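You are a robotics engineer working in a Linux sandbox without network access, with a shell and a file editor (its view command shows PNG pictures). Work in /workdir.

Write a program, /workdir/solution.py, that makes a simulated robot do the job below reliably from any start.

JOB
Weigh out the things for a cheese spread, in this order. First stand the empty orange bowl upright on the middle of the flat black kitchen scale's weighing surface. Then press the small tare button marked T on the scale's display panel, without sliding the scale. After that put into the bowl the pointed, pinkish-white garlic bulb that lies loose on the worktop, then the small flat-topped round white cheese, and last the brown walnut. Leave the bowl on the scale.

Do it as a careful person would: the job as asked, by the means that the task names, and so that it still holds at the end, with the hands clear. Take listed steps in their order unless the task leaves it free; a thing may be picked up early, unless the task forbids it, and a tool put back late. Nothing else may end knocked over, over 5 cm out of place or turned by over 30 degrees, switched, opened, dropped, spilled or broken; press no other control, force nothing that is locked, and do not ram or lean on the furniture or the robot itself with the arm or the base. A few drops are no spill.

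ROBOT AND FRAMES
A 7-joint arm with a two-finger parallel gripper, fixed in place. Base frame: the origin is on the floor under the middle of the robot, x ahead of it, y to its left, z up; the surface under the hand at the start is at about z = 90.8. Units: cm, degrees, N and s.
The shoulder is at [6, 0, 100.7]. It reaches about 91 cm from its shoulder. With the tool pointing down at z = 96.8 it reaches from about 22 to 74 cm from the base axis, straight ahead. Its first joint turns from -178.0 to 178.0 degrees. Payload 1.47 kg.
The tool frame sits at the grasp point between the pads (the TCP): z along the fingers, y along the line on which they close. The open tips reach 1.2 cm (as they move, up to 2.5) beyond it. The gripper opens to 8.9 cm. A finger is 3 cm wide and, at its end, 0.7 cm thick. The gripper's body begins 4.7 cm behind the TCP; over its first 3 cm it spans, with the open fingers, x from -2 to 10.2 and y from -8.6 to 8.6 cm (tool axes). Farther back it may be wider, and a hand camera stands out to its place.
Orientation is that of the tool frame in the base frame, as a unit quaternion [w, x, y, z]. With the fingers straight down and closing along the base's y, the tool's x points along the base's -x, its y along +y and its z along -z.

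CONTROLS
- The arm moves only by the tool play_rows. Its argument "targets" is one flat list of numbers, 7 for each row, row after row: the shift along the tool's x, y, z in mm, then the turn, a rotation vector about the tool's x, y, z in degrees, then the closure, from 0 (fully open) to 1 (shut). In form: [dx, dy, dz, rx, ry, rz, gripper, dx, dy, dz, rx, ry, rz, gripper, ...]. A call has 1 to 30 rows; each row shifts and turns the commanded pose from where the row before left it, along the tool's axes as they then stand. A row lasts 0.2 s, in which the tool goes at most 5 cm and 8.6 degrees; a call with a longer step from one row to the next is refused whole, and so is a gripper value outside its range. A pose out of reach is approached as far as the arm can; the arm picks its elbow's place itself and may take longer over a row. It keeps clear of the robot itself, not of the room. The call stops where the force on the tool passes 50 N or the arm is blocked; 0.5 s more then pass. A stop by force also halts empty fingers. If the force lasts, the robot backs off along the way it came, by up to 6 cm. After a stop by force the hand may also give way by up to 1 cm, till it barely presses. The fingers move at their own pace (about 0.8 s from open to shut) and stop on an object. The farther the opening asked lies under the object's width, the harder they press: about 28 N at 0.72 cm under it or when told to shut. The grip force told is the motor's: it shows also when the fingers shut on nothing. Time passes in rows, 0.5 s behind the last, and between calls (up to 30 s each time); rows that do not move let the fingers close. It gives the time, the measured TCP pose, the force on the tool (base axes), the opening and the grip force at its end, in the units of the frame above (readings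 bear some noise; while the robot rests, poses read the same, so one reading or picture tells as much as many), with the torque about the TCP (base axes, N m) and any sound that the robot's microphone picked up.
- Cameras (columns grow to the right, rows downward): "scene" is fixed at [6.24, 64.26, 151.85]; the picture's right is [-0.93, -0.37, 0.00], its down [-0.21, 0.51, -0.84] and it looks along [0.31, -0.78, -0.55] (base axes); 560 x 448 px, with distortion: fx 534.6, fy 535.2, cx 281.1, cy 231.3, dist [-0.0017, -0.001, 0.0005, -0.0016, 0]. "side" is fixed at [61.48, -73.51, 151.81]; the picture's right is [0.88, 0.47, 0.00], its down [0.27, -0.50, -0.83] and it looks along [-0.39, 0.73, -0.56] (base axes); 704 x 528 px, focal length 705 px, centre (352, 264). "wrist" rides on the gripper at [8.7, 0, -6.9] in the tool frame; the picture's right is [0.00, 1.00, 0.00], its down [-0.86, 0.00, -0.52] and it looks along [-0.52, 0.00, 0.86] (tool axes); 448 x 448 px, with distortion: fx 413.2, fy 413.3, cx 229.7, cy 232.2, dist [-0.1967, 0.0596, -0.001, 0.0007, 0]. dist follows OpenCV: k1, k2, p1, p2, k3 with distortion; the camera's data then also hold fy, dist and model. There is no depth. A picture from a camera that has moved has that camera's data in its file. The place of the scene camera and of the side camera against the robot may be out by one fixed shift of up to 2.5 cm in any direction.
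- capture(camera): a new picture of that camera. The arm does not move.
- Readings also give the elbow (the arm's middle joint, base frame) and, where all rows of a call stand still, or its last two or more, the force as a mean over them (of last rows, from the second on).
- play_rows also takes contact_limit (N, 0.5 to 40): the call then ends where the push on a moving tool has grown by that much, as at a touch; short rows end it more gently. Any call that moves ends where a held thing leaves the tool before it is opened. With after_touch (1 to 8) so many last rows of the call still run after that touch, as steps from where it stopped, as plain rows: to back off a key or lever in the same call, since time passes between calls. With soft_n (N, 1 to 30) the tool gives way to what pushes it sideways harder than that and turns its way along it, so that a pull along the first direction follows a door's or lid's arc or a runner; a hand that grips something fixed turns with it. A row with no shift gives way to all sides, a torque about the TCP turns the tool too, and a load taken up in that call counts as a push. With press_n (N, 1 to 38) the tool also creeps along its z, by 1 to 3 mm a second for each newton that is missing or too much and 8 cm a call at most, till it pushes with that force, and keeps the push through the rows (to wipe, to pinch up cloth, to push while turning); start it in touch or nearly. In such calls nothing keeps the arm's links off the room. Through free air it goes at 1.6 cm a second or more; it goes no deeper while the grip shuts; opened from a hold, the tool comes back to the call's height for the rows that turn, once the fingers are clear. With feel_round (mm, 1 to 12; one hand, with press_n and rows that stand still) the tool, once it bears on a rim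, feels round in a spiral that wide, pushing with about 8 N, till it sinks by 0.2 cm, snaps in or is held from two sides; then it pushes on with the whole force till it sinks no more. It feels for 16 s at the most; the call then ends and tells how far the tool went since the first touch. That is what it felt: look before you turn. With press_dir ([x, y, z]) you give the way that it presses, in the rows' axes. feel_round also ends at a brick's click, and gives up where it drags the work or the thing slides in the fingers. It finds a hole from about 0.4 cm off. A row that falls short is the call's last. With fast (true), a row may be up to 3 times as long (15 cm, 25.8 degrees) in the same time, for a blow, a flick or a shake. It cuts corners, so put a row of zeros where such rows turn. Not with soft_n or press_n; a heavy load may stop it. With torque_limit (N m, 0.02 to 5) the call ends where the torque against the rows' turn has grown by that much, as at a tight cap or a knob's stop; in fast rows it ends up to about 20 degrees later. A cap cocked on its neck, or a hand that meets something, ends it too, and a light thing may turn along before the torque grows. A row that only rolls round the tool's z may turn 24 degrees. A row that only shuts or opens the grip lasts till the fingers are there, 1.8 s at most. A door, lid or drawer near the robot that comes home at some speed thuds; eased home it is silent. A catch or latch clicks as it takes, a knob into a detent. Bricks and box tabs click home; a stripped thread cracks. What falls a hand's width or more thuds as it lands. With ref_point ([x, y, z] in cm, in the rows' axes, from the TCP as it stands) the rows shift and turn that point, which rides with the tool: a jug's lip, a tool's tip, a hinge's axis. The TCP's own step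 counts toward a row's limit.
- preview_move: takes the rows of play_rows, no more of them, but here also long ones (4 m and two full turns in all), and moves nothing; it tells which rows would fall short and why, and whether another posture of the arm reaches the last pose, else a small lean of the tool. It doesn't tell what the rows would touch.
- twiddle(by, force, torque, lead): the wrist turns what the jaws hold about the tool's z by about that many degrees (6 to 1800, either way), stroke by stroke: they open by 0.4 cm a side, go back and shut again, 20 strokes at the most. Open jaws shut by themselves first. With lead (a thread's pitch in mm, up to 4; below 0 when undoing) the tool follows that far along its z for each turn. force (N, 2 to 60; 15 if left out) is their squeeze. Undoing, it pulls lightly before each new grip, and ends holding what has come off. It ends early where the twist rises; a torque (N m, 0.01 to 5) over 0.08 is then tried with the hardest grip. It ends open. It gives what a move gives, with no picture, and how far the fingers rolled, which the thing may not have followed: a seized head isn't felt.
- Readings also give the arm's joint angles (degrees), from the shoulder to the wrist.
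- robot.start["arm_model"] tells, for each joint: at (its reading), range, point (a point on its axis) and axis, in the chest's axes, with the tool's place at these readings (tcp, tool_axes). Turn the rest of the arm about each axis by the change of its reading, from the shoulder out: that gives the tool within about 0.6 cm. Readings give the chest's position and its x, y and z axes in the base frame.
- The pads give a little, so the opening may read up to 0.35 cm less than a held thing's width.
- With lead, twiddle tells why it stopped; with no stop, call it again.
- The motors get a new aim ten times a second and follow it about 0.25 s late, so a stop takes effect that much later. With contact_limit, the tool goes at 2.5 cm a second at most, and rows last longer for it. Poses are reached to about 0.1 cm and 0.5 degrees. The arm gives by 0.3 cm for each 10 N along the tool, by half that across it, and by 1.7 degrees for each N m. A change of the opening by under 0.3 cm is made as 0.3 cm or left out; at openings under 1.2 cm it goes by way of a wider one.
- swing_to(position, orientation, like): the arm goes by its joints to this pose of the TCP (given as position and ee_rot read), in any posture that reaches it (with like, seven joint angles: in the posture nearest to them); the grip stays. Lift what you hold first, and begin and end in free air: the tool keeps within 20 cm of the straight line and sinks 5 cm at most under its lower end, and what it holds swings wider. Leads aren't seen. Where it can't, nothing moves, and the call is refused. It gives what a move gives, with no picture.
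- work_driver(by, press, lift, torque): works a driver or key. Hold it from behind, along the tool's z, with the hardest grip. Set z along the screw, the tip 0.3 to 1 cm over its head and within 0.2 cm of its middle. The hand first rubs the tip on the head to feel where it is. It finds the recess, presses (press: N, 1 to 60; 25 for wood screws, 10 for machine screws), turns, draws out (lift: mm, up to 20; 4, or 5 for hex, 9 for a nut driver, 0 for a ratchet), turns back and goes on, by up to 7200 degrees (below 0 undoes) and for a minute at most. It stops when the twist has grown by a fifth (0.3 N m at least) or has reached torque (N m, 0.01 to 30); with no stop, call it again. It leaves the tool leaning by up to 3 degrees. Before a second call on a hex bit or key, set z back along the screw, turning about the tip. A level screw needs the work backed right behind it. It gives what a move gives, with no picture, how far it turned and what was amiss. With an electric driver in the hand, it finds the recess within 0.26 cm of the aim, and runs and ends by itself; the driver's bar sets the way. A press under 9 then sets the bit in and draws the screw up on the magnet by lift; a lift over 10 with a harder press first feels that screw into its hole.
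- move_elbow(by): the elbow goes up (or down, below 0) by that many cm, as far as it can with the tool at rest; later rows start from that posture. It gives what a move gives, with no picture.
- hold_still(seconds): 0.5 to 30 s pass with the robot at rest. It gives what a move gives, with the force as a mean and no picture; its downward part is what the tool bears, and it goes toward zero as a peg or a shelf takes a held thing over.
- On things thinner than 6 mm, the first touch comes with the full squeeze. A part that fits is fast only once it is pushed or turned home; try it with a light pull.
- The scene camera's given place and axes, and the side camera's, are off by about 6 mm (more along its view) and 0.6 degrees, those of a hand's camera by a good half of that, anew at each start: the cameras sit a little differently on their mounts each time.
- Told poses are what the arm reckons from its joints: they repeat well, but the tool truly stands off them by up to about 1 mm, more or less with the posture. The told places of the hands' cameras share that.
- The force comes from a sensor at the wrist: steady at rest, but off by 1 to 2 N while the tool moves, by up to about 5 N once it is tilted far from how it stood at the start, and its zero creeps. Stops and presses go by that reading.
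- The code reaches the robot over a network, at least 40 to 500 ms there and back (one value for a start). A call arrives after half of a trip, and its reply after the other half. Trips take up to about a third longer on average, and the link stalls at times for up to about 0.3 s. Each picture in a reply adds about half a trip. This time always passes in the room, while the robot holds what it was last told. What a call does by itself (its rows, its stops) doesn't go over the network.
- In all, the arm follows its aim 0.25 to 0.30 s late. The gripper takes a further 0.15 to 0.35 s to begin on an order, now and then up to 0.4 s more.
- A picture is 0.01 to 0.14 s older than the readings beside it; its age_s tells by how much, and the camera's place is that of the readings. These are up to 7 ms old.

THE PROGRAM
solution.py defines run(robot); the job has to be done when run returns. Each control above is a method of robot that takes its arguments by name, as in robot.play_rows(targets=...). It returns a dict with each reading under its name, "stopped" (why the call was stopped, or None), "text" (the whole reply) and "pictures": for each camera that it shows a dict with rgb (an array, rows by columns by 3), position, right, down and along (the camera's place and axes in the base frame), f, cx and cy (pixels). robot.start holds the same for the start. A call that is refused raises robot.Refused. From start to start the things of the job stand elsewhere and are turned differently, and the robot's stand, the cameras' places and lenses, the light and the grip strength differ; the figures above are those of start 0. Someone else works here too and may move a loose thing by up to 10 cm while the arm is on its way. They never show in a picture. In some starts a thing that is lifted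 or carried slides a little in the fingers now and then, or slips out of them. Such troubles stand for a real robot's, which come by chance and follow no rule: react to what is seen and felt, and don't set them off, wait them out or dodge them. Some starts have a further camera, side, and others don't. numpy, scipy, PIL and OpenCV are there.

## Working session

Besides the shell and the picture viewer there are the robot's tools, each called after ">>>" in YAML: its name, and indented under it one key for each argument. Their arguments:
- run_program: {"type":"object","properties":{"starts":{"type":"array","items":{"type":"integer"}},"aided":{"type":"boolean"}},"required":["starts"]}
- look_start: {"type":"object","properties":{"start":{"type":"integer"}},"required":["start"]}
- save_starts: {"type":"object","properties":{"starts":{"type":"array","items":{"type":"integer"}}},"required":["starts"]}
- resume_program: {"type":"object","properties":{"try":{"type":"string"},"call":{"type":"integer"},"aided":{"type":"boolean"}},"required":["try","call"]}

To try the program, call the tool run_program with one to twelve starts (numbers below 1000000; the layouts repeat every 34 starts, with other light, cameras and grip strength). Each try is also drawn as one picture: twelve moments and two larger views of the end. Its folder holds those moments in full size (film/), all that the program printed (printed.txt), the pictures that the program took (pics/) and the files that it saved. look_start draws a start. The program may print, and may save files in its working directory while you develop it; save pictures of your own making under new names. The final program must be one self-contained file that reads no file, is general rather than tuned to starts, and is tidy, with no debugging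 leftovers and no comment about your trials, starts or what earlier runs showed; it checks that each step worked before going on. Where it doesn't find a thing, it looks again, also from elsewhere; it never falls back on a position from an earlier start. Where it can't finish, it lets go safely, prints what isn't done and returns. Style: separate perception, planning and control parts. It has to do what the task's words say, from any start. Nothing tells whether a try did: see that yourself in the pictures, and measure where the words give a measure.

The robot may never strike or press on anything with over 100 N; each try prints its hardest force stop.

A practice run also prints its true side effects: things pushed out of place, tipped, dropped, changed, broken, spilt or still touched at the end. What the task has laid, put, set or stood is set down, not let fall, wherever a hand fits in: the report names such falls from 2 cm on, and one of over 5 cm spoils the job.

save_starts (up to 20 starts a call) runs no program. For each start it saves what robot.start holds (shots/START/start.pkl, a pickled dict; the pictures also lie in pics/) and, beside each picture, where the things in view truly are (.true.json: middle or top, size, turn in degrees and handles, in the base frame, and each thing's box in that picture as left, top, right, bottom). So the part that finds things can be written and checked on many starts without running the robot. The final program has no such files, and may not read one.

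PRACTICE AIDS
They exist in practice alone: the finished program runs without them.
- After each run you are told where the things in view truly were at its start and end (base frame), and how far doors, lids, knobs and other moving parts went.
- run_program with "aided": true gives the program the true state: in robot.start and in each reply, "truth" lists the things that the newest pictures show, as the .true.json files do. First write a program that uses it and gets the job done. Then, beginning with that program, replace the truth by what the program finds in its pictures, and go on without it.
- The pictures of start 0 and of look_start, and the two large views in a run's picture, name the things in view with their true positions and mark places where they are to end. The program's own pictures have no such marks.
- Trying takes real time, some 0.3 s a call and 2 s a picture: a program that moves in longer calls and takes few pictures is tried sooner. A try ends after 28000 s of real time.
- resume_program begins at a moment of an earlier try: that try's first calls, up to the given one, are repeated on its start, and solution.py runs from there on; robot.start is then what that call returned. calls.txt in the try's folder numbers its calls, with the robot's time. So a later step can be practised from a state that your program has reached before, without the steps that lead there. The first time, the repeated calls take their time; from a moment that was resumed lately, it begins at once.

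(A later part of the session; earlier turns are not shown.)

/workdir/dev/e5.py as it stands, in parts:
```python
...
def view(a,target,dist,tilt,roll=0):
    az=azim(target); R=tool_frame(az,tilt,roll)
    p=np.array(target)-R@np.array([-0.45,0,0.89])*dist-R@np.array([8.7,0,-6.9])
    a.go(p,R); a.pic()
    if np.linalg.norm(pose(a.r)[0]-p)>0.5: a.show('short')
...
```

View /workdir/dev/m1.png

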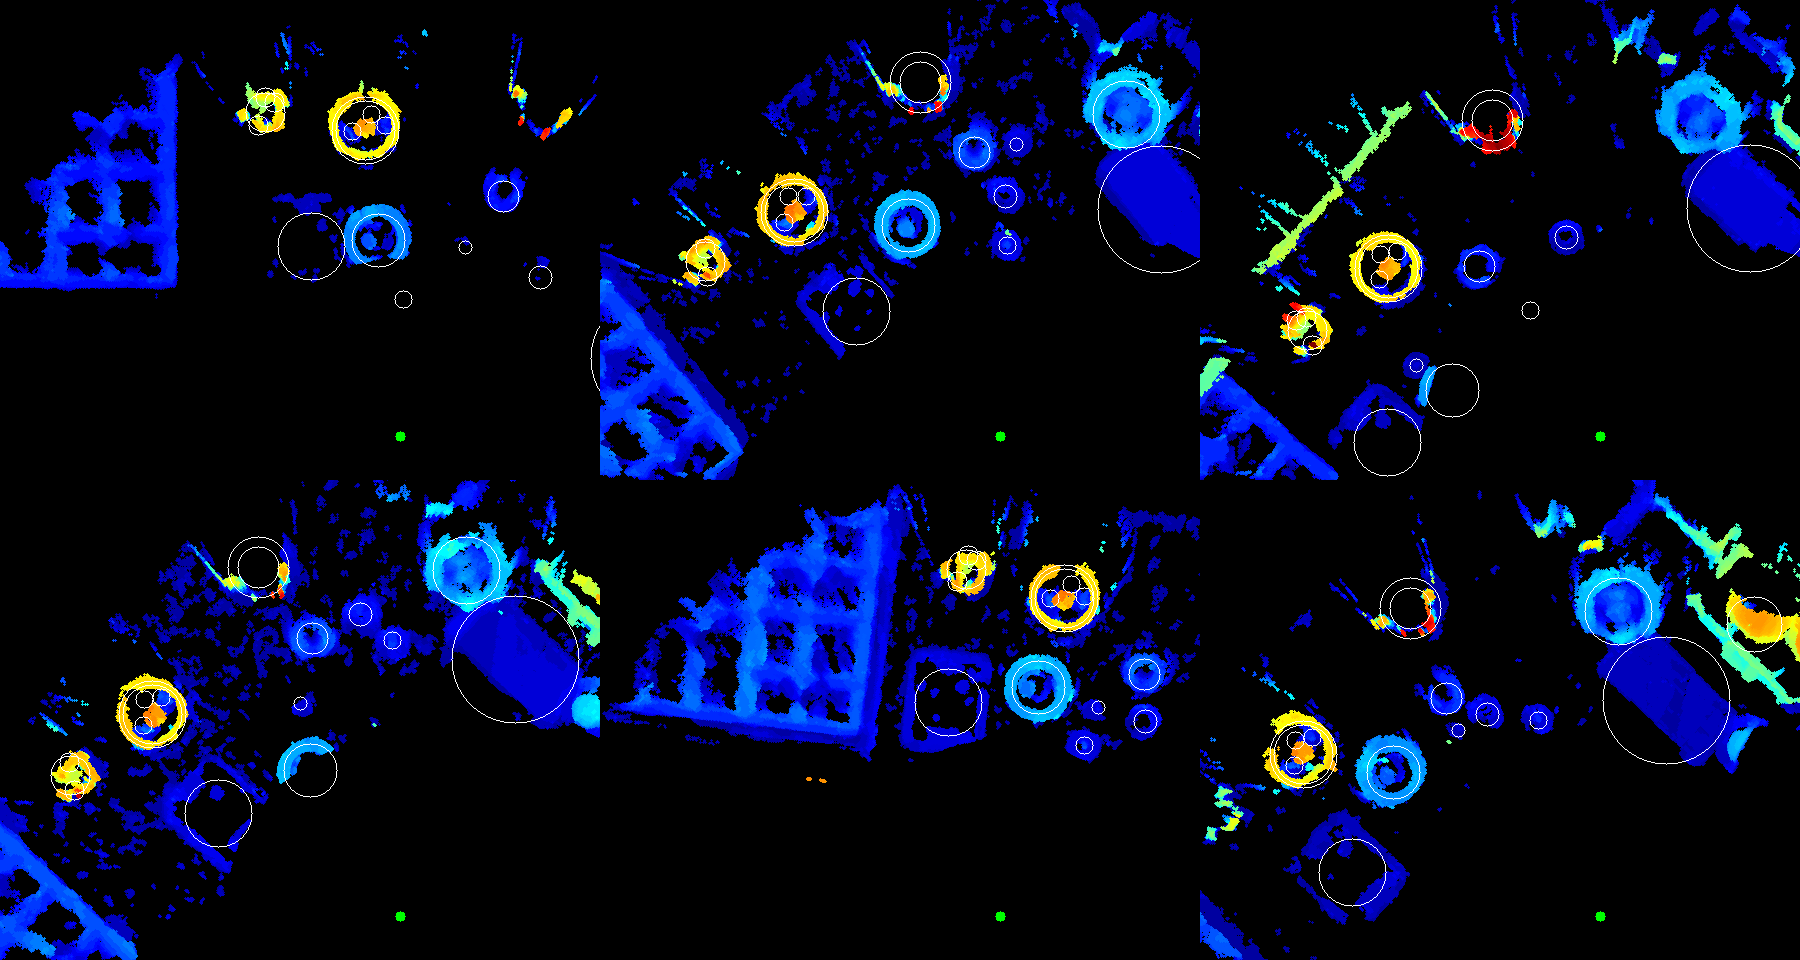

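```bash
cd /workdir; mkdir -p dev/parts; cat > dev/parts/a_base.py <<'E'
"""Weigh out garlic, cheese and a walnut into a bowl on a kitchen scale.

The file has four parts: perception (pictures to places), planning (places to
hand poses and paths), control (poses to robot calls) and the job, which runs
the steps in order and checks each one.  Units are cm, degrees, N and s.
"""
from dataclasses import dataclass, replace
from itertools import product

import cv2
import numpy as np
from scipy import ndimage
from scipy.optimize import least_squares
from scipy.spatial import cKDTree
from scipy.spatial.transform import Rotation

# =============================================================================
# The robot and the things
# =============================================================================

UP = np.array([0.0, 0.0, 1.0])
SHOULDER = np.array([6.0, 0.0, 100.7])
WRIST_BEHIND, WRIST_ASIDE = 24.7, 7.6       # the wrist joint against the TCP
ARM_REACH = 62.0                            # shoulder to wrist, short of stretched
FULL_OPENING = 8.9
CAMERA_AT = np.array([8.7, 0.0, -6.9])      # in the tool frame
CAMERA_AIM = np.array([-0.42, 0.0, 0.907])  # a line of sight that clears the fingertips
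ROUGH_WORKTOP = 91.0                        # only until the height has been measured

# The scale's frame: origin in the middle of the weighing surface, x to the right, y away from the display.
SCALE_HEIGHT = 1.8
SCALE_CORNERS = np.array([[-8.5, -12.8], [8.5, 9.2]])
DISPLAY_SIZE = np.array([6.05, 2.45])
DISPLAY_AT = np.array([0.0, -10.35, 0.0])
BUTTON_AT = np.array([5.45, -10.35, 0.3])
BUTTON_TRAVEL = 0.2
BRAND_AT = np.array([0.0, 7.35, 0.0])

BOWL_HEIGHT = 7.0
BOWL_RADIUS = 6.65
BOWL_STRIPE = (6.4, 6.75)                   # radius and height of the white stripe on the rim
BOWL_WALL_LEAN = 18.0
BOWL_INSIDE = np.array([[0.0, 1.5], [2.0, 1.5], [3.4, 2.2], [4.4, 3.2], [5.0, 4.2],
                        [5.45, 5.2], [5.8, 6.2], [6.05, 7.0]])      # radius, height


@dataclass(frozen=True)
class Kind:
    """What is known beforehand about a small thing on the worktop."""
    name: str
    colour: str
    length: tuple           # range of the longest extent of its outline
    radius: float
    height: float
    middle: float           # height of its middle over its base
    grip_width: tuple = ()  # range of the opening when it is held
    squeeze: float = 0.0    # how far under its width the opening is set
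    tip_height: float = 0.0  # height of the fingertips over its base in a grip


GARLIC = Kind("garlic", "white", (4.0, 5.45), 2.35, 4.8, 2.0, (3.6, 5.3), 0.40, 0.6)
CHEESE = Kind("cheese", "white", (5.55, 7.2), 3.05, 3.0, 1.5, (2.6, 6.6), 0.22, 0.6)
WALNUT = Kind("walnut", "brown", (2.6, 4.5), 1.8, 3.0, 1.3, (2.2, 4.2), 0.40, 0.3)
TIN = Kind("tin", "green", (6.5, 10.5), 4.2, 4.7, 2.3)
INGREDIENTS = (GARLIC, CHEESE, WALNUT)


class Trouble(Exception):
    """An attempt at a step did not work."""


def heading(degrees):
    """The level unit vector with this bearing."""
    return np.array([np.cos(np.radians(degrees)), np.sin(np.radians(degrees)), 0.0])


def bearing(vector):
    return float(np.degrees(np.arctan2(vector[1], vector[0])))


def wrap(degrees):
    return (degrees + 180.0) % 360.0 - 180.0


def level_distance(a, b):
    return float(np.hypot(a[0] - b[0], a[1] - b[1]))


def turn(rotation_vector):
    """The rotation matrix of a rotation vector in degrees."""
    return Rotation.from_rotvec(rotation_vector, degrees=True).as_matrix()


def fingertip_depth(opening):
    """How far the fingertips stand beyond the TCP; the fingers swing on links."""
    return float(np.sqrt(5.47 ** 2 - (opening / 2 - 0.85) ** 2) - 2.95)


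@dataclass(frozen=True)
class Pose:
    """A frame in the base frame: its origin, and its axes as columns."""
    at: np.ndarray
    axes: np.ndarray

    def place(self, local):
        return self.at + np.asarray(local, float) @ self.axes.T

    def local(self, points):
        return (np.asarray(points, float) - self.at) @ self.axes

    def shifted(self, shift):
        return Pose(self.at + shift, self.axes)

    def backed(self, distance):
        """The pose drawn back along its own z."""
        return self.shifted(-distance * self.axes[:, 2])

    def angle_to(self, other):
        return float(np.degrees(Rotation.from_matrix(self.axes.T @ other.axes).magnitude()))


@dataclass(frozen=True)
class Bowl:
    foot: np.ndarray        # the middle of its base
    oval: np.ndarray        # cosine and sine parts of the rim's departure from a circle

    def extra_radius(self, degrees):
        return self.oval @ np.array([np.cos(np.radians(2 * degrees)), np.sin(np.radians(2 * degrees))])


E
cat > dev/parts/b_perception.py <<'E'
# =============================================================================
# Perception
# =============================================================================

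class View:
    """A picture of the wrist camera with its projection and what the hand hides in it."""

    def __init__(self, picture, tool, opening, mount=np.zeros(6), held=()):
        self.rgb = np.ascontiguousarray(picture["rgb"][..., :3])
        self.lens = np.array([[picture["f"], 0, picture["cx"]],
                              [0, picture.get("fy", picture["f"]), picture["cy"]], [0, 0, 1.0]])
        self.distortion = np.array(picture.get("dist", np.zeros(5)), float)
        u, _, vt = np.linalg.svd(np.array([picture[key] for key in ("right", "down", "along")], float).T)
        self.told = Pose(np.array(picture["position"], float), u @ vt)
        self.remount(mount)
        self.visible = self._visible(tool, opening, held)
        self.blob_cache = {}

    def remount(self, mount):
        """Correct the camera's told place by a shift and a turn in its own axes."""
        self.camera = Pose(self.told.place(mount[:3]), self.told.axes @ turn(mount[3:]))

    def project(self, points):
        local = self.camera.local(points)
        x, y = (np.clip(local[..., i] / np.maximum(local[..., 2], 0.1), -1.2, 1.2) for i in (0, 1))
        k1, k2, p1, p2, k3 = self.distortion
        r2 = x * x + y * y
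        gain = 1 + r2 * (k1 + r2 * (k2 + r2 * k3))
        bent = np.stack([x * gain + 2 * p1 * x * y + p2 * (r2 + 2 * x * x),
                         y * gain + p1 * (r2 + 2 * y * y) + 2 * p2 * x * y], -1)
        return bent * np.diag(self.lens)[:2] + self.lens[:2, 2]

    def rays(self, pixels):
        pixels = np.asarray(pixels, float)
        flat = cv2.undistortPointsIter(pixels.reshape(-1, 1, 2), self.lens, self.distortion, None, None,
                                       (cv2.TERM_CRITERIA_COUNT, 15, 0)).reshape(-1, 2)
        rays = np.c_[flat, np.ones(len(flat))] @ self.camera.axes.T
        return (rays / np.linalg.norm(rays, axis=1, keepdims=True)).reshape(pixels.shape[:-1] + (3,))

    def on_level(self, pixels, z):
        """Where the lines of sight of these pixels meet the level plane at height z."""
        rays = self.rays(pixels)
        return self.camera.at + rays * ((z - self.camera.at[2]) / np.minimum(rays[..., 2:], -0.05))

    def sample(self, image, points):
        pixels = self.project(points)
        return ndimage.map_coordinates(image, [pixels[..., 1], pixels[..., 0]], order=1, output=np.float32)

    def sees(self, points):
        return self.sample(self.visible, points) > 0.99

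    def channel(self, colour):
        """An image in which things of this colour are bright and the worktop is dark."""
        red, green, blue = cv2.split(cv2.GaussianBlur(self.rgb.astype(np.float32), (0, 0), 0.8))
        if colour == "white":
            return np.minimum(np.minimum(red, green), blue)
        if colour == "green":
            return np.maximum(3 * (green - red), 0)
        if colour == "orange":
            return np.maximum(red - blue, 0)
        return red

    def _visible(self, tool, opening, held):
        visible = np.zeros(self.rgb.shape[:2], np.uint8)
        visible[2:-2, 2:-2] = 1
        sections = ((fingertip_depth(opening) + 0.2, 1.0), (0.0, 1.7), (-2.5, 3.4))
        hidden = [[(x, side * (opening / 2 + y), z) for x in (-1.8, 1.8) for z, thick in sections for y in (-0.3, thick)]
                  for side in (-1, 1)]
        corners = np.array(list(product((-0.8, 0.8), repeat=3)))
        hidden += [sphere[:3] + sphere[3] * corners for sphere in held]
        for part in hidden:
            cv2.fillConvexPoly(visible, cv2.convexHull(self.project(tool.place(part)).astype(np.int32)), 0)
        return visible


# ---- Compact patches of one colour --------------------------------------------

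@dataclass(frozen=True)
class Blob:
    view: View
    pixel: np.ndarray       # its middle
    outline: np.ndarray     # its convex outline across the line of sight, at unit distance
    across: np.ndarray      # the two axes of that outline in the base frame
    rgb: np.ndarray
    sharpness: float

    def at(self, z):
        return self.view.on_level(self.pixel, z)

    def widths(self, middle):
        """Its extents along 36 directions, if its middle lies at this point."""
        angles = np.radians(np.arange(0, 180, 5))
        spans = np.ptp(self.outline @ np.array([np.cos(angles), np.sin(angles)]), axis=0)
        return spans * np.linalg.norm(middle - self.view.camera.at)

    def width_along(self, direction, middle):
        inplane = self.across @ direction
        span = np.ptp(self.outline @ (inplane / np.linalg.norm(inplane)))
        return float(span * np.linalg.norm(middle - self.view.camera.at))

    def hue_saturation(self):
        hue, saturation, _ = cv2.cvtColor(self.rgb.astype(np.float32)[None, None], cv2.COLOR_RGB2HSV)[0, 0]
        return wrap(float(hue)), float(saturation)


def make_blob(view, contour, sharpness):
    hull = cv2.convexHull(contour)
    rays = view.rays(hull[:, 0])
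    sight = rays.mean(0) / np.linalg.norm(rays.mean(0))
    right = np.cross(view.camera.axes[:, 1], sight)
    right /= np.linalg.norm(right)
    across = np.array([right, np.cross(sight, right)])
    outline = (rays / (rays @ sight)[:, None]) @ across.T
    moments = cv2.moments((1000 * outline).astype(np.float32))
    middle = np.array([moments["m10"], moments["m01"]]) / moments["m00"] / 1000
    inside = cv2.fillPoly(np.zeros(view.visible.shape, np.uint8), [contour], 1) > 0
    return Blob(view, view.project(view.camera.at + 30 * (sight + middle @ across)), outline - middle, across,
                np.median(view.rgb[inside], axis=0), sharpness)


def find_blobs(view, colour):
    """Wholly visible, nearly convex patches that stand out in a colour, each cut where its edge is sharpest."""
    if colour in view.blob_cache:
        return view.blob_cache[colour]
    image = view.channel(colour)
    shade = np.log(image + 25)
    edges = np.hypot(cv2.Sobel(shade, cv2.CV_32F, 1, 0), cv2.Sobel(shade, cv2.CV_32F, 0, 1)) / 8
    kernel = cv2.getStructuringElement(cv2.MORPH_ELLIPSE, (7, 7))
    found = []
    for threshold in np.geomspace(30, 230, 26):
        mask = cv2.morphologyEx((image > threshold).astype(np.uint8), cv2.MORPH_CLOSE, np.ones((3, 3)))
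        mask = cv2.morphologyEx(ndimage.binary_fill_holes(mask).astype(np.uint8) if colour == "orange" else mask,
                                cv2.MORPH_OPEN, kernel)
        contours, links = cv2.findContours(mask, cv2.RETR_CCOMP, cv2.CHAIN_APPROX_NONE)
        for contour, link in zip(contours, links[0] if contours else ()):
            area = cv2.contourArea(contour)
            columns, rows = contour[:, 0].T
            if link[3] >= 0 or area < 150 or not view.visible[rows, columns].all():
                continue
            sharpness = float(np.mean(np.percentile(edges[rows, columns], (10, 30, 50))))
            if area > 0.86 * cv2.contourArea(cv2.convexHull(contour)) and sharpness > 0.025:
                found.append((sharpness, area, contour[:, 0].mean(0), contour))
    kept = []
    for sharpness, area, middle, contour in sorted(found, key=lambda entry: -entry[0]):
        if all(np.linalg.norm(middle - other[2]) > 0.4 * np.sqrt(max(area, other[1]))
               or max(area, other[1]) > 3 * min(area, other[1]) for other in kept):
            kept.append((sharpness, area, middle, contour))
    view.blob_cache[colour] = [make_blob(view, contour, sharpness) for sharpness, _, _, contour in kept]
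    return view.blob_cache[colour]


E
cat > dev/data.py <<'E'
import sys,glob,pickle,types; import numpy as np, cv2
from scipy.spatial.transform import Rotation as Rot
def load(parts='ab'):
    src=''.join(open(f).read() for f in sorted(glob.glob('dev/parts/*.py')) if f.split('/')[-1][0] in parts)
    open('/tmp/sol_dev.py','w').write(src); sys.path.insert(0,'/tmp'); import sol_dev; return sol_dev
def views(S,f):
    log=pickle.load(open(f,'rb')); th={}; V=[]
    for r in log:
        for t in r['truth'] or []:
            if t['name']=='garlic' and t['tilt']!=16: continue
            th.setdefault(t['name'],t)
        w,x,y,z=r['ee_rot']
        if 'wrist' in r['pictures']: V.append(S.View(r['pictures']['wrist'],S.Pose(np.array(r['position']),Rot.from_quat([x,y,z,w]).as_matrix()),r['width']))
    return V,th,th['cereal bowl']['foot_top_z'][0]
LOGS=sorted(glob.glob('runs/00[78]_*/log.pkl'))
def mont(ims,n,out='dev/m1.png',W=1750):
    ims=list(ims)
    while len(ims)%n: ims.append(ims[0]*0)
    m=np.vstack([np.hstack(ims[i:i+n]) for i in range(0,len(ims),n)]); f=min(1,W/m.shape[1])
    cv2.imwrite(out,cv2.resize(m,None,fx=f,fy=f,interpolation=cv2.INTER_AREA)[...,::-1])
E
cat > dev/t_blob.py <<'E'
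import sys,time; sys.path.insert(0,'dev')
from data import *
S=load()
np.set_printoptions(precision=2,suppress=True,linewidth=200)
stats={}; miss=[]; t0=time.time(); nv=0
for f in LOGS:
    V,th,z0=views(S,f)
    for v in V:
        nv+=1
        for n,col,h,rad in (('garlic','white',2.0,2.6),('goat cheese','white',1.5,3.3),('walnut','brown',1.3,2.1),('herb tin','green',2.3,4.7),('cereal bowl','orange',6,7.2)):
            c=np.array(th[n]['centre']); c[2]=z0+h
            ring=c+rad*np.array([S.heading(a) for a in range(0,360,20)])
            if not v.sees(ring).all(): continue
            bs=[b for b in S.find_blobs(v,col) if np.linalg.norm(b.at(c[2])-c)<1.6 and 1.2*rad<b.widths(c).max()<2.5*rad]
            if not bs:
                u=v.project(c); miss.append(cv2.resize(cv2.getRectSubPix(v.rgb,(110,110),tuple(u)),(145,145))); stats.setdefault(n+' miss',[]).append([0]); continue
            b=bs[0]; w=b.widths(c)
            stats.setdefault(n,[]).append([w.max(),w.min(),*b.hue_saturation(),b.rgb.max(),b.sharpness,np.linalg.norm(b.at(c[2])-c)])
print((time.time()-t0)/nv)
for n,s in stats.items():
    print(n,len(s))
    if 'miss' not in n: print(np.percentile(np.array(s),[0,2,10,50,90,98,100],axis=0).T)
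mont(miss[:72],12)
E
python3 dev/t_blob.py
```

```text
0.026844468246511863
garlic 67
[[  3.41   4.55   4.8    4.92   5.06   5.09   5.11]
 [  1.36   3.62   4.31   4.56   4.69   4.73   4.77]
 [-16.55  -1.35   8.3   24.93  44.28  59.31  72.77]
 [  0.08   0.09   0.12   0.2    0.34   0.36   0.37]
 [171.   178.64 191.6  215.   248.7  253.68 254.  ]
 [  0.04   0.13   0.26   0.32   0.38   0.42   0.43]
 [  0.08   0.1    0.13   0.34   0.77   0.99   1.46]]
walnut 70
[[  2.64   2.83   3.23   3.91   4.04   4.08   4.13]
 [  1.65   1.95   2.16   2.95   3.1    3.14   3.17]
 [ 19.63  20.07  21.29  26.9   30.24  33.47  35.14]
 [  0.52   0.55   0.59   0.62   0.7    0.72   0.72]
 [109.   119.76 127.7  160.   183.3  194.   197.  ]
 [  0.03   0.04   0.05   0.17   0.25   0.27   0.27]
 [  0.05   0.08   0.13   0.33   0.64   0.99   1.26]]
herb tin 50
[[  7.58   8.04   8.28   8.64   8.78   8.9    8.9 ]
 [  6.17   6.26   7.     8.11   8.25   8.48   8.66]
 [108.57 110.53 115.15 125.72 132.14 139.   141.43]
 [  0.38   0.44   0.48   0.52   0.59   0.61   0.66]
 [ 63.    63.98  71.8   91.   117.2  140.1  145.  ]
 [  0.09   0.19   0.31   0.41   0.49   0.53   0.6 ]
 [  0.04   0.19   0.25   0.72   1.06   1.46   1.5 ]]
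cereal bowl 37
[[ 13.37  13.43  13.57  14.04  14.28  14.46  14.67]
 [  8.63  10.78  11.97  13.29  13.81  13.96  14.05]
 [  7.28   7.7   10.38  13.42  20.56  21.54  21.64]
 [  0.75   0.75   0.76   0.81   0.86   0.9    0.91]
 [166.   168.16 185.6  199.   217.8  226.08 234.  ]
 [  0.14   0.14   0.16   0.19   0.23   0.26   0.27]
 [  0.05   0.06   0.16   0.33   0.69   1.11   1.51]]
goat cheese 66
[[  6.07   6.1    6.19   6.34   6.47   6.53   6.56]
 [  5.79   5.82   5.95   6.1    6.2    6.26   6.27]
 [ 11.16  12.36  18.7   39.53  52.5   60.    60.  ]
 [  0.08   0.09   0.14   0.21   0.27   0.28   0.28]
 [180.   196.8  211.   237.   255.   255.   255.  ]
 [  0.26   0.27   0.29   0.35   0.45   0.48   0.49]
 [  0.06   0.09   0.16   0.3    0.57   0.72   0.96]]
walnut miss 5
herb tin miss 4
```

View /workdir/dev/m1.png

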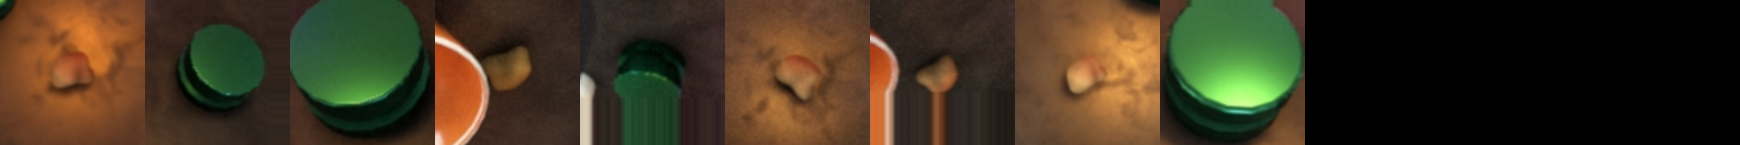

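```bash
cd /workdir; cat > dev/parts/c_perception2.py <<'E'
def has_colour(blob, colour):
    hue, saturation = blob.hue_saturation()
    if colour == "white":
        return saturation < 0.5 and blob.rgb.max() > 90 and (saturation < 0.15 or -45 < hue < 100)
    if colour == "brown":
        return 8 < hue < 50 and 0.38 < saturation < 0.86 and blob.rgb.max() > 55
    if colour == "green":
        return 85 < hue < 175 and saturation > 0.25
    return -5 < hue < 40 and saturation > 0.6


def surround_share(blob, middle, radius):
    """The brightness round a blob as a share of its own."""
    ring = middle + (radius + 0.9) * np.array([heading(angle) for angle in range(0, 360, 15)])
    return float(np.median(blob.view.sample(blob.view.rgb.max(2), ring)) / blob.rgb.max())


# ---- The small things ---------------------------------------------------------

def sightings(view, kind, worktop):
    """The blobs of a view that look like this kind of thing lying on the dark worktop."""
    found = []
    for blob in find_blobs(view, kind.colour):
        middle = blob.at(worktop + kind.middle)
        widths = blob.widths(middle)
        if (has_colour(blob, kind.colour) and kind.length[0] < widths.max() < kind.length[1]
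                and widths.min() > (0.78 if kind is GARLIC else 0.48) * widths.max() and blob.sharpness > 0.06
                and surround_share(blob, middle, widths.max() / 2) < 0.8):
            found.append(blob)
    return found


def triangulate(blobs, expected_z, weight=0.05):
    """The point nearest to the blobs' lines of sight, drawn lightly to a height, and its worst miss."""
    rays = [blob.view.rays(blob.pixel) for blob in blobs]
    normals = [np.eye(3) - np.outer(ray, ray) for ray in rays]
    rows = np.vstack(normals + [weight * UP])
    values = np.concatenate([normal @ blob.view.camera.at for normal, blob in zip(normals, blobs)]
                            + [[weight * expected_z]])
    point = np.linalg.lstsq(rows, values, rcond=None)[0]
    misses = (rows @ point - values)[:-1].reshape(-1, 3)
    return point, float(np.linalg.norm(misses, axis=1).max())


def rank_places(views, kind, worktop):
    """Places where this kind of thing seems to lie, those on which the most views agree first."""
    z = worktop + kind.middle
    loose = [(blob, blob.at(z)) for view in views for blob in sightings(view, kind, worktop)]
    ranked = []
    while loose:
        seed = max(loose, key=lambda one: sum(level_distance(one[1], other[1]) < 1.5 for other in loose))[1]
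        group = [one for one in loose if level_distance(one[1], seed) < 1.5]
        loose = [one for one in loose if level_distance(one[1], seed) >= 1.5]
        place = np.median([at for _, at in group], axis=0)
        ring = place + (kind.radius + 0.5) * np.array([heading(angle) for angle in range(0, 360, 45)])
        in_view = max(sum(view.sees(ring).all() for view in views), len(group))
        agreement = len(group) / (in_view + 1)
        if agreement > 0.2:
            ranked.append((agreement * np.mean([blob.sharpness for blob, _ in group]), place))
    return [place for _, place in sorted(ranked, key=lambda entry: -entry[0])]


# ---- The bowl -----------------------------------------------------------------

def rim_pixels(view, bowl, reach):
    """Bearings and pixels of the white stripe, sought this far either side of the bowl's supposed rim."""
    image = view.channel("white")
    steps = np.arange(-reach - 0.7, reach + 0.7, 0.05)
    angles, pixels = [], []
    for angle in range(0, 360, 5):
        radii = BOWL_STRIPE[0] + bowl.extra_radius(angle) + steps
        line = bowl.foot + BOWL_STRIPE[1] * UP + radii[:, None] * heading(angle)
        profile = view.sample(image, line)
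        ridge = profile[14:-14] - np.maximum(profile[:-28], profile[28:])
        weights = np.maximum(ridge - 0.4 * ridge.max(), 0)
        if ridge.max() > 15:
            point = weights @ line[14:-14] / weights.sum()
            if view.sees(point + np.outer([-0.6, 0.0, 0.6], heading(angle))).all():
                angles.append(angle)
                pixels.append(view.project(point))
    return np.array(angles), np.array(pixels)


def fit_bowl(view, foot, free_height=False):
    """The upright bowl near this foot point, fitted to the stripe on its rim; None if it is not there."""
    bowl = Bowl(np.array(foot, float), np.zeros(2))
    for reach in (1.6, 0.9, 0.6):
        angles, pixels = rim_pixels(view, bowl, reach)
        if len(angles) < 30:
            return None
        outward = np.array([heading(angle) for angle in angles])
        sight = -view.rays(pixels)
        # The stripe runs on both faces of the wall, and the face turned to the camera shows more of it.
        facing = np.sum(sight * (outward - 0.25 * UP), axis=1)
        radius = BOWL_STRIPE[0] + 0.2 * np.clip(facing / 0.4 + 0.5, -1, 1)

        def misfit(x):
            offsets = view.on_level(pixels, x[2] + BOWL_STRIPE[1]) - x[:3]
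            wanted = radius + Bowl(x[:3], x[3:]).extra_radius(angles)
            return np.r_[np.hypot(offsets[:, 0], offsets[:, 1]) - wanted, 0.3 * x[3:],
                         (x[2] - foot[2]) * (0.01 if free_height else 30.0)]

        fit = least_squares(misfit, np.r_[bowl.foot, bowl.oval], loss="cauchy", f_scale=0.15)
        bowl = Bowl(fit.x[:3], fit.x[3:])
    matching = np.sum(np.abs(fit.fun[:-3]) < 0.2)
    return bowl if matching >= max(30, 0.7 * len(angles)) and np.hypot(*bowl.oval) < 0.45 else None


def find_bowl(view, worktop):
    """The upright bowl in a view, on the worktop or on the scale; None if it is not wholly seen."""
    for blob in find_blobs(view, "orange"):
        middle = blob.at(worktop + 6.3)
        if has_colour(blob, "orange") and 12.0 < blob.widths(middle).max() < 16.5:
            for base in (worktop, worktop + SCALE_HEIGHT):
                bowl = fit_bowl(view, blob.at(base + 6.5) - 6.5 * UP, free_height=True)
                if bowl and -2.0 < bowl.foot[2] - worktop < 4.0:
                    return bowl
    return None


def flat_patch(view, image, frame, size, step):
    """An image resampled on a rectangle of a frame's x-y plane, with the points of its cells."""
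    x, y = np.meshgrid(*(np.arange(-side / 2, side / 2 + step / 2, step) for side in size))
    points = frame.place(np.stack([x, y, np.zeros_like(x)], -1))
    return view.sample(image, points), points


def bowl_inside(view, bowl, height):
    """The bowl's inside on a level grid at a height over its foot: the colours, the points, and what is in view."""
    frame = Pose(bowl.foot + height * UP, np.eye(3))
    layers = [flat_patch(view, view.rgb[..., i], frame, (16, 16), 0.1) for i in range(3)]
    points = layers[0][1]
    at_rim = view.on_level(view.project(points), bowl.foot[2] + BOWL_STRIPE[1]) - bowl.foot
    inside = view.sees(points) & (np.hypot(at_rim[..., 0], at_rim[..., 1]) < BOWL_STRIPE[0] - 0.75)
    return cv2.GaussianBlur(np.stack([layer[0] for layer in layers], -1), (0, 0), 1.0), points, inside


def pale_contents(view, bowl, height):
    """A mask, on the grid of bowl_inside, of the pale things in the bowl."""
    colours, _, inside = bowl_inside(view, bowl, height)
    paleness = (colours[..., 2] + 5) / (colours[..., 0] + 5)
    bare = np.percentile(paleness[inside], 20)
    mask = ndimage.binary_fill_holes(inside & (paleness > bare + 0.22))
    return cv2.morphologyEx(mask.astype(np.uint8), cv2.MORPH_OPEN,
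                            cv2.getStructuringElement(cv2.MORPH_ELLIPSE, (17, 17))) > 0


def changed_area(before, bowl_before, after, bowl_after):
    """The area of the bowl's inside whose colour differs between two like views, in square cm."""
    (first, _, seen), (second, _, seen_again) = bowl_inside(before, bowl_before, 5.0), bowl_inside(after, bowl_after, 5.0)
    inside = seen & seen_again
    change = np.log((second + 15) / (first + 15))
    change = np.linalg.norm(change - np.median(change[inside], axis=0), axis=-1)
    return 0.01 * cv2.morphologyEx((inside & (change > 0.25)).astype(np.uint8), cv2.MORPH_OPEN, np.ones((7, 7))).sum()


# ---- The scale ----------------------------------------------------------------

MARKS = {"display": (DISPLAY_AT, (7.2, 3.3)),                   # place on the scale, window to search
         "button": (BUTTON_AT + [0.0, 0.14, 0.0], (2.0, 2.0)),
         "brand": (BRAND_AT, (6.6, 2.6))}


def scale_frame(x, y, z, yaw):
    return Pose(np.array([x, y, z]), turn(yaw * UP))


def find_mark(view, scale, name):
    """The pixel of the middle of a bright mark that should lie near its place on the scale, or None."""
    place, window = MARKS[name]
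    patch, points = flat_patch(view, view.channel("white"), Pose(scale.place(place), scale.axes), window, 0.05)
    dark, bright = np.percentile(patch, (15, 99))
    mask = (patch > (dark + bright) / 2).astype(np.uint8)
    border = np.r_[mask[0], mask[-1], mask[:, 0], mask[:, -1]]
    if not view.sees(points).all() or bright < 1.4 * dark + 12 or border.mean() > 0.1:
        return None
    count, labels = cv2.connectedComponents(cv2.dilate(mask, np.ones((7, 11))))
    mask &= labels == 1 + np.argmax([mask[labels == label].sum() for label in range(1, count)])
    _, _, width, height = 0.05 * np.array(cv2.boundingRect(mask))
    wanted = {"display": DISPLAY_SIZE, "button": (0.85, 1.0), "brand": (4.15, 0.75)}[name]
    if abs(width - wanted[0]) > 0.55 or abs(height - wanted[1]) > 0.55:
        return None
    if name == "display":
        cv2.fillConvexPoly(mask, cv2.convexHull(cv2.findNonZero(mask)), 1)
    return view.project(points[mask > 0].mean(0))


def find_marks(view, scale):
    """The scale's marks that a view shows, as (view, name, pixel)."""
    found = [(view, name, find_mark(view, scale, name)) for name in MARKS]
    return [mark for mark in found if mark[2] is not None]


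def mark_misses(marks, scale):
    return np.concatenate([view.project(scale.place(MARKS[name][0])) - pixel for view, name, pixel in marks])


def fit_scale(marks, scale, free_height=False):
    """The scale's frame that explains these marks best."""
    def misfit(x):
        return np.r_[mark_misses(marks, scale_frame(*x)), (x[2] - scale.at[2]) * (0.1 if free_height else 300.0)]

    return scale_frame(*least_squares(misfit, np.r_[scale.at, bearing(scale.axes[:, 0])], loss="soft_l1").x)


def find_scale(view, z):
    """The scale's frame from its display and tare button, taking its top to be at height z; or None."""
    image = view.channel("white")
    for threshold in np.geomspace(215, 60, 10):
        mask = cv2.morphologyEx((image > threshold).astype(np.uint8), cv2.MORPH_CLOSE, np.ones((5, 5)))
        for contour in cv2.findContours(mask, cv2.RETR_LIST, cv2.CHAIN_APPROX_SIMPLE)[0]:
            if cv2.contourArea(contour) < 200:
                continue
            hull = view.on_level(cv2.convexHull(contour)[:, 0], z)[:, :2].astype(np.float32)
            middle, size, angle = cv2.minAreaRect(hull)
            if np.abs(sorted(size, reverse=True) - DISPLAY_SIZE).max() > 0.55 or cv2.contourArea(hull) < 0.84 * np.prod(size):
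                continue
            for yaw in angle + (0 if size[0] > size[1] else 90) + np.array([0, 180]):
                scale = scale_frame(*(np.r_[middle, z] - turn(yaw * UP) @ DISPLAY_AT), yaw)
                marks = find_marks(view, scale)
                if {"display", "button"} <= {name for _, name, _ in marks}:
                    return fit_scale(find_marks(view, fit_scale(marks, scale)) or marks, scale)
    return None


def calibrate(marks, scale, height_known=False):
    """The camera's mounting error and the scale's frame from marks seen from several sides, and the misfit in pixels."""
    views = {id(view): view for view, _, _ in marks}.values()

    def misfit(x):
        for view in views:
            view.remount(x[:6])
        return np.r_[mark_misses(marks, scale_frame(*x[6:])) / 0.4, x[:3] / 0.3, x[3:6] / 0.35,
                     (x[8] - scale.at[2]) / (0.05 if height_known else 3.0)]

    fit = least_squares(misfit, np.r_[np.zeros(6), scale.at, bearing(scale.axes[:, 0])], loss="soft_l1", f_scale=2.0)
    return fit.x[:6], scale_frame(*fit.x[6:]), float(0.4 * np.sqrt(np.mean(misfit(fit.x)[:-7] ** 2)))


def display_shows_zero(view, scale):
    """Whether the display reads "0 g": two signs, the first of them a ring with one tall hole."""
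    patch, _ = flat_patch(view, view.channel("white"), Pose(scale.place(DISPLAY_AT), scale.axes), DISPLAY_SIZE - 0.3, 0.03)
    ink = patch < np.mean(np.percentile(patch, (3, 70)))
    signs = [part[0] for part in ndimage.find_objects(ndimage.label(ink.sum(0) > 3)[0]) if part[0].stop - part[0].start > 6]
    if len(signs) != 2:
        return False
    first = np.pad(ink[:, signs[0]], 1)
    holes = ndimage.find_objects(ndimage.label(ndimage.binary_fill_holes(first) & ~first)[0])
    return any(0.03 * (rows.stop - rows.start) > 0.7 for rows, _ in holes)


# ---- Whatever else stands on the worktop --------------------------------------

STEREO_SIZE = 224
STEREO_LENS = np.array([[195.0, 0, 112], [0, 195.0, 112], [0, 0, 1]])


def stereo_image(view):
    """A small undistorted grey copy of a view, with the mask of its usable pixels."""
    maps = cv2.initUndistortRectifyMap(view.lens, view.distortion, None, STEREO_LENS, (STEREO_SIZE,) * 2, cv2.CV_32FC1)
    grey = cv2.GaussianBlur(np.sqrt(view.rgb.astype(np.float32).mean(2)), (0, 0), 1.2)
    grey = cv2.remap(grey - grey.mean(), *maps, cv2.INTER_LINEAR, borderMode=cv2.BORDER_REPLICATE)
    return grey, cv2.erode(cv2.remap(view.visible, *maps, cv2.INTER_NEAREST), np.ones((5, 5)))


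def sweep_levels(view, neighbours, images, worktop):
    """Points on the edges in a view, each at the height where the neighbouring views match it best."""
    def from_level(camera, z):
        return STEREO_LENS @ camera.axes.T @ np.c_[np.eye(3)[:, :2], z * UP - camera.at]

    def window_mean(image):
        return cv2.blur(image, (9, 9))[edge]

    def mean_and_spread(image):
        mean = window_mean(image)
        return mean, np.sqrt(np.maximum(window_mean(image * image) - mean ** 2, 0) + 0.004)

    grey, usable = images[id(view)]
    edge = (np.hypot(cv2.Sobel(grey, cv2.CV_32F, 1, 0), cv2.Sobel(grey, cv2.CV_32F, 0, 1)) > 0.72) & (usable > 0)
    mean, spread = mean_and_spread(grey)
    eye = view.camera.at
    levels = eye[2] - 1 / np.linspace(1 / 150, 1 / (eye[2] - worktop - 28), 130)
    scores = np.zeros((len(levels), edge.sum()), np.float32)
    for (row, z), other in product(enumerate(levels), neighbours):
        warp = from_level(other.camera, z) @ np.linalg.inv(from_level(view.camera, z))
        moved, seen = (cv2.warpPerspective(image, warp, grey.shape, flags=cv2.INTER_LINEAR | cv2.WARP_INVERSE_MAP,
                                           borderMode=cv2.BORDER_REPLICATE) for image in images[id(other)])
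        other_mean, other_spread = mean_and_spread(moved)
        match = (window_mean(moved * grey) - mean * other_mean) / (spread * other_spread)
        match *= np.minimum(1, 2 * np.minimum(spread / other_spread, other_spread / spread))
        scores[row] += seen[edge] * np.maximum(match - 0.55, -0.25)
    best = scores.argmax(0)
    rival = np.where(np.abs(np.arange(len(levels))[:, None] - best) > 5, scores, -9).max(0)
    rows, columns = np.nonzero(edge)
    rays = np.c_[columns, rows, np.ones(len(rows))] @ np.linalg.inv(STEREO_LENS).T @ view.camera.axes.T
    points = eye + rays * ((levels[best] - eye[2]) / rays[:, 2])[:, None]
    return points[(scores.max(0) > np.maximum(0.45, rival + 0.15)) & (points[:, 2] > worktop + 2.5)]


def standing_points(views, worktop):
    """Points on things that rise from the worktop, by stereo between views that look the same way."""
    images = {id(view): stereo_image(view) for view in views}
    clouds = []
    for view in views:
        others = sorted(views, key=lambda other: np.linalg.norm(other.camera.at - view.camera.at))
        clouds.append(sweep_levels(view, others[1:5], images, worktop))
    trees = [cKDTree(cloud) for cloud in clouds if len(cloud)]
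    points = np.vstack(clouds)
    points = points[sum((tree.query(points, distance_upper_bound=0.9)[0] < 1).astype(int) for tree in trees) >= 2]
    cells = np.unique(np.round(points), axis=0)
    return cells[cKDTree(cells).query_ball_point(cells, 3.5, return_length=True) >= 16]


E
cat > dev/t_all.py <<'E'
import sys,time; sys.path.insert(0,'dev')
from data import *
S=load('abc')
np.set_printoptions(precision=2,suppress=True,linewidth=200)
for f in LOGS:
    V,th,z0=views(S,f); new='008' in f
    sv=V[1:22] if new else V[1:-7]; cal=V[22:26] if new else V[-7:-4]
    t0=time.time()
    found=[(v,S.find_scale(v,92.8)) for v in sv+cal]
    pan=np.array(th['kitchen scale pan']['top'])
    print(f,'scale seen',sum(s is not None for v,s in found),'false',sum(s is not None and np.linalg.norm(s.at[:2]-pan[:2])>3 for v,s in found),[s is not None for v,s in found[len(sv):]])
    marks=[m for v,s in found if s for m in S.find_marks(v,s)]
    sc=[s for v,s in found if s][0]
    mount,sc,rms=S.calibrate(marks,sc)
    print('   n',len(marks),'mount',mount,'rms %.2f'%rms,'err',sc.at-pan,'%.1f'%(S.bearing(sc.axes[:,0])-th['kitchen scale pan']['yaw']),'T',sc.place(S.BUTTON_AT)-th['kitchen scale tare button']['handles'][0], 'zero',[int(S.display_shows_zero(v,s)) for v,s in found if s])
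    for v in V: v.remount(mount)
    z=sc.at[2]-1.8
    for k,n in ((S.GARLIC,'garlic'),(S.CHEESE,'goat cheese'),(S.WALNUT,'walnut'),(S.TIN,'herb tin')):
        pl=S.rank_places(sv,k,z); c=np.array(th[n]['centre'])
        print('     ',n,[np.round((p-c)[:2],1).tolist() for p in pl],end='')
    print()
    c=np.array(th['cereal bowl']['centre'])-[0,0,3.5]
    bs=[S.find_bowl(v,z) for v in V]
    print('      bowl',[np.round(b.foot-c,2).tolist() for b in bs if b],'%.1fs'%(time.time()-t0))
E
python3 dev/t_all.py
```

```text
runs/007_start1/log.pkl scale seen 3 false 0 [True, True, False]
   n 8 mount [-0.29  0.15  0.1   0.14 -0.19 -0.16] rms 0.22 err [-0.05 -0.18  0.19] -0.1 T [-0.09 -0.1   0.19] zero [0, 1, 0]
      garlic [[-0.4, -0.1], [-8.1, 43.7]]      goat cheese [[-0.3, 0.0], [2.5, 60.1]]      walnut [[-0.3, 0.1]]      herb tin [[0.8, 0.0]]
      bowl [[-1.11, -0.17, 1.82], [-0.51, -0.17, 2.97], [-0.22, -0.01, 2.16]] 3.2s
runs/007_start14/log.pkl scale seen 4 false 0 [True, True, False]
   n 11 mount [-0.21  0.32  0.48  0.16  0.17  0.41] rms 0.25 err [-0.12 -0.03 -0.06] 0.6 T [-0.16  0.02  0.04] zero [1, 0, 1, 0]
      garlic [[-0.1, 0.1], [16.2, 44.7]]      goat cheese [[-0.1, 0.1]]      walnut [[-0.2, 0.0], [-50.0, 70.9]]      herb tin [[0.1, 0.2]]
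      bowl [[-0.47, -0.73, 2.26], [-0.06, -0.03, 2.64], [-0.85, -0.1, 2.49], [-0.21, 0.07, 1.8]] 2.9s
runs/007_start2/log.pkl scale seen 6 false 0 [True, True, True]
   n 15 mount [-0.04  0.31 -0.01  0.01 -0.09  0.26] rms 0.29 err [-0.04 -0.1   0.01] 0.2 T [ 0.03 -0.04  0.11] zero [0, 0, 0, 0, 0, 0]
      garlic [[0.1, -0.2], [33.1, 20.1]]      goat cheese [[-0.1, 0.0], [-2.8, 50.9], [3.7, 47.9]]      walnut [[0.1, 0.1]]      herb tin [[0.4, 0.1]]
      bowl [[-0.08, -0.03, 2.81]] 2.9s
runs/007_start3/log.pkl scale seen 6 false 0 [True, True, True]
   n 16 mount [ 0.27  0.01  0.32 -0.27 -0.14  0.56] rms 0.25 err [-0.07 -0.09 -0.1 ] 0.1 T [-0.02 -0.01  0.  ] zero [0, 1, 0, 1, 0, 0]
      garlic [[-0.0, -0.2], [18.0, 36.0], [24.5, 30.9]]      goat cheese [[0.0, 0.1]]      walnut [[0.0, 0.1]]      herb tin []
      bowl [[0.16, -0.91, 2.31], [0.22, -0.18, 2.81], [-0.43, -0.49, 2.49], [-0.04, 0.06, 1.87]] 3.1s
runs/007_start6/log.pkl scale seen 6 false 0 [True, True, False]
   n 15 mount [-0.03  0.12  0.54  0.   -0.34  0.26] rms 0.47 err [ 0.06 -0.03  0.07] 0.3 T [0.09 0.03 0.17] zero [1, 0, 0, 0, 1, 0]
      garlic [[-0.1, 0.0], [15.5, 14.1]]      goat cheese [[0.0, -0.0], [-6.1, 49.3]]      walnut [[0.1, -0.0]]      herb tin [[0.4, 0.0]]
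      bowl [[-0.69, -0.33, 1.87], [-0.3, -0.37, 2.67], [-0.01, -0.16, 1.86]] 2.9s
runs/007_start7/log.pkl scale seen 5 false 0 [True, True, False]
   n 14 mount [ 0.08  0.25 -0.06 -0.02 -0.1   0.06] rms 0.28 err [-0.04 -0.07 -0.03] -0.3 T [-0.07  0.06 -0.03] zero [0, 0, 1, 0, 1]
      garlic [[-0.2, -0.0]]      goat cheese [[-0.1, -0.0], [-16.3, 45.9]]      walnut [[-0.1, -0.0]]      herb tin [[0.2, 0.2]]
      bowl [[-0.98, -0.62, 1.99], [-0.16, -0.69, 2.47], [-0.11, 0.03, 1.87]] 2.8s
runs/008_start12/log.pkl scale seen 7 false 0 [True, True, True, True]
   n 20 mount [ 0.06  0.16 -0.38 -0.45  0.25  0.12] rms 0.36 err [-0.12  0.08 -0.14] 0.2 T [-0.05  0.1  -0.04] zero [0, 0, 0, 0, 0, 0, 0]
      garlic [[-0.1, 0.2]]      goat cheese [[-0.1, 0.1], [37.1, 46.8], [-48.7, 83.4], [-35.8, 78.8]]      walnut [[-0.1, 0.1]]      herb tin [[0.2, -0.1]]
      bowl [[-1.55, 0.48, 1.59], [-0.35, -0.01, 2.49], [-0.43, 0.01, 2.7], [-0.67, 1.03, 0.95], [-0.13, 0.11, 1.84]] 6.2s
runs/008_start19/log.pkl scale seen 6 false 0 [True, True, True, True]
   n 17 mount [ 0.02  0.18  0.21 -0.29  0.02 -0.02] rms 0.28 err [-0.14 -0.01 -0.02] 0.0 T [-0.05  0.04  0.08] zero [0, 0, 0, 0, 0, 1]
      garlic [[-0.3, 0.1], [5.9, 55.8]]      goat cheese [[-0.1, 0.0], [-6.2, 55.6], [-35.8, 9.1]]      walnut [[-0.2, -0.0], [-73.5, 87.2]]      herb tin [[0.3, -0.1]]
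      bowl [[-0.45, -0.49, 2.72], [-0.82, -0.24, 2.67], [-0.42, -0.1, 1.82]] 5.6s
runs/008_start27/log.pkl scale seen 6 false 0 [True, True, True, True]
   n 17 mount [-0.17 -0.11 -0.33 -0.15  0.21  0.08] rms 0.30 err [-0.07 -0.05 -0.09] 0.3 T [-0.1   0.   -0.09] zero [1, 1, 1, 1, 1, 1]
      garlic [[0.1, -0.2]]      goat cheese [[-0.0, -0.0], [-25.7, -1.8], [-30.8, -21.3]]      walnut [[-0.1, -0.0], [-36.4, 29.2]]      herb tin [[0.2, 0.2]]
      bowl [[-0.48, 0.37, 2.55], [0.54, -0.05, 2.51], [-0.04, 0.27, 1.86]] 5.5s
runs/008_start31/log.pkl scale seen 7 false 0 [True, True, True, True]
   n 19 mount [ 0.06 -0.27  0.28  0.04 -0.06 -0.23] rms 0.35 err [-0.07 -0.05 -0.17] 0.3 T [ 0.02  0.05 -0.07] zero [0, 0, 0, 0, 0, 0, 1]
      garlic [[-0.2, 0.1], [-21.2, 62.6]]      goat cheese [[-0.0, 0.1], [-21.2, 50.8]]      walnut [[-0.1, 0.1]]      herb tin [[0.3, 0.0]]
      bowl [[0.14, 0.09, 2.68], [0.09, 0.13, 1.86]] 5.7s
runs/008_start32/log.pkl scale seen 9 false 0 [True, True, True, True]
   n 24 mount [ 0.05 -0.11  0.32 -0.15  0.24 -0.06] rms 0.31 err [-0.01  0.1  -0.19] -0.1 T [ 0.12  0.09 -0.09] zero [1, 1, 1, 1, 1, 1, 1, 1, 1]
      garlic [[-0.1, 0.1], [37.3, 8.4], [-18.8, 15.5], [37.4, 0.6]]      goat cheese [[0.0, 0.0], [-41.6, 76.2], [-54.8, 80.6], [-52.7, 97.3]]      walnut [[-0.1, -0.1]]      herb tin [[0.4, -0.2]]
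      bowl [[-0.71, -0.09, 2.48], [-0.43, 0.3, 2.64], [-0.28, 0.08, 1.66]] 5.8s
runs/008_start33/log.pkl scale seen 8 false 0 [True, True, True, True]
   n 22 mount [-0.03  0.26 -0.01 -0.31  0.08 -0.34] rms 0.32 err [-0.02  0.11 -0.06] 0.1 T [ 0.03  0.12 -0.06] zero [0, 0, 0, 0, 0, 0, 0, 0]
      garlic [[-0.1, -0.1], [-11.2, 61.3]]      goat cheese [[-0.0, 0.1]]      walnut [[-0.1, 0.1]]      herb tin [[0.3, 0.2]]
      bowl [[-0.22, -0.95, 2.52], [-0.41, -0.53, 2.72], [-0.83, -0.52, 2.54], [-0.23, -0.27, 1.61]] 5.3s
```

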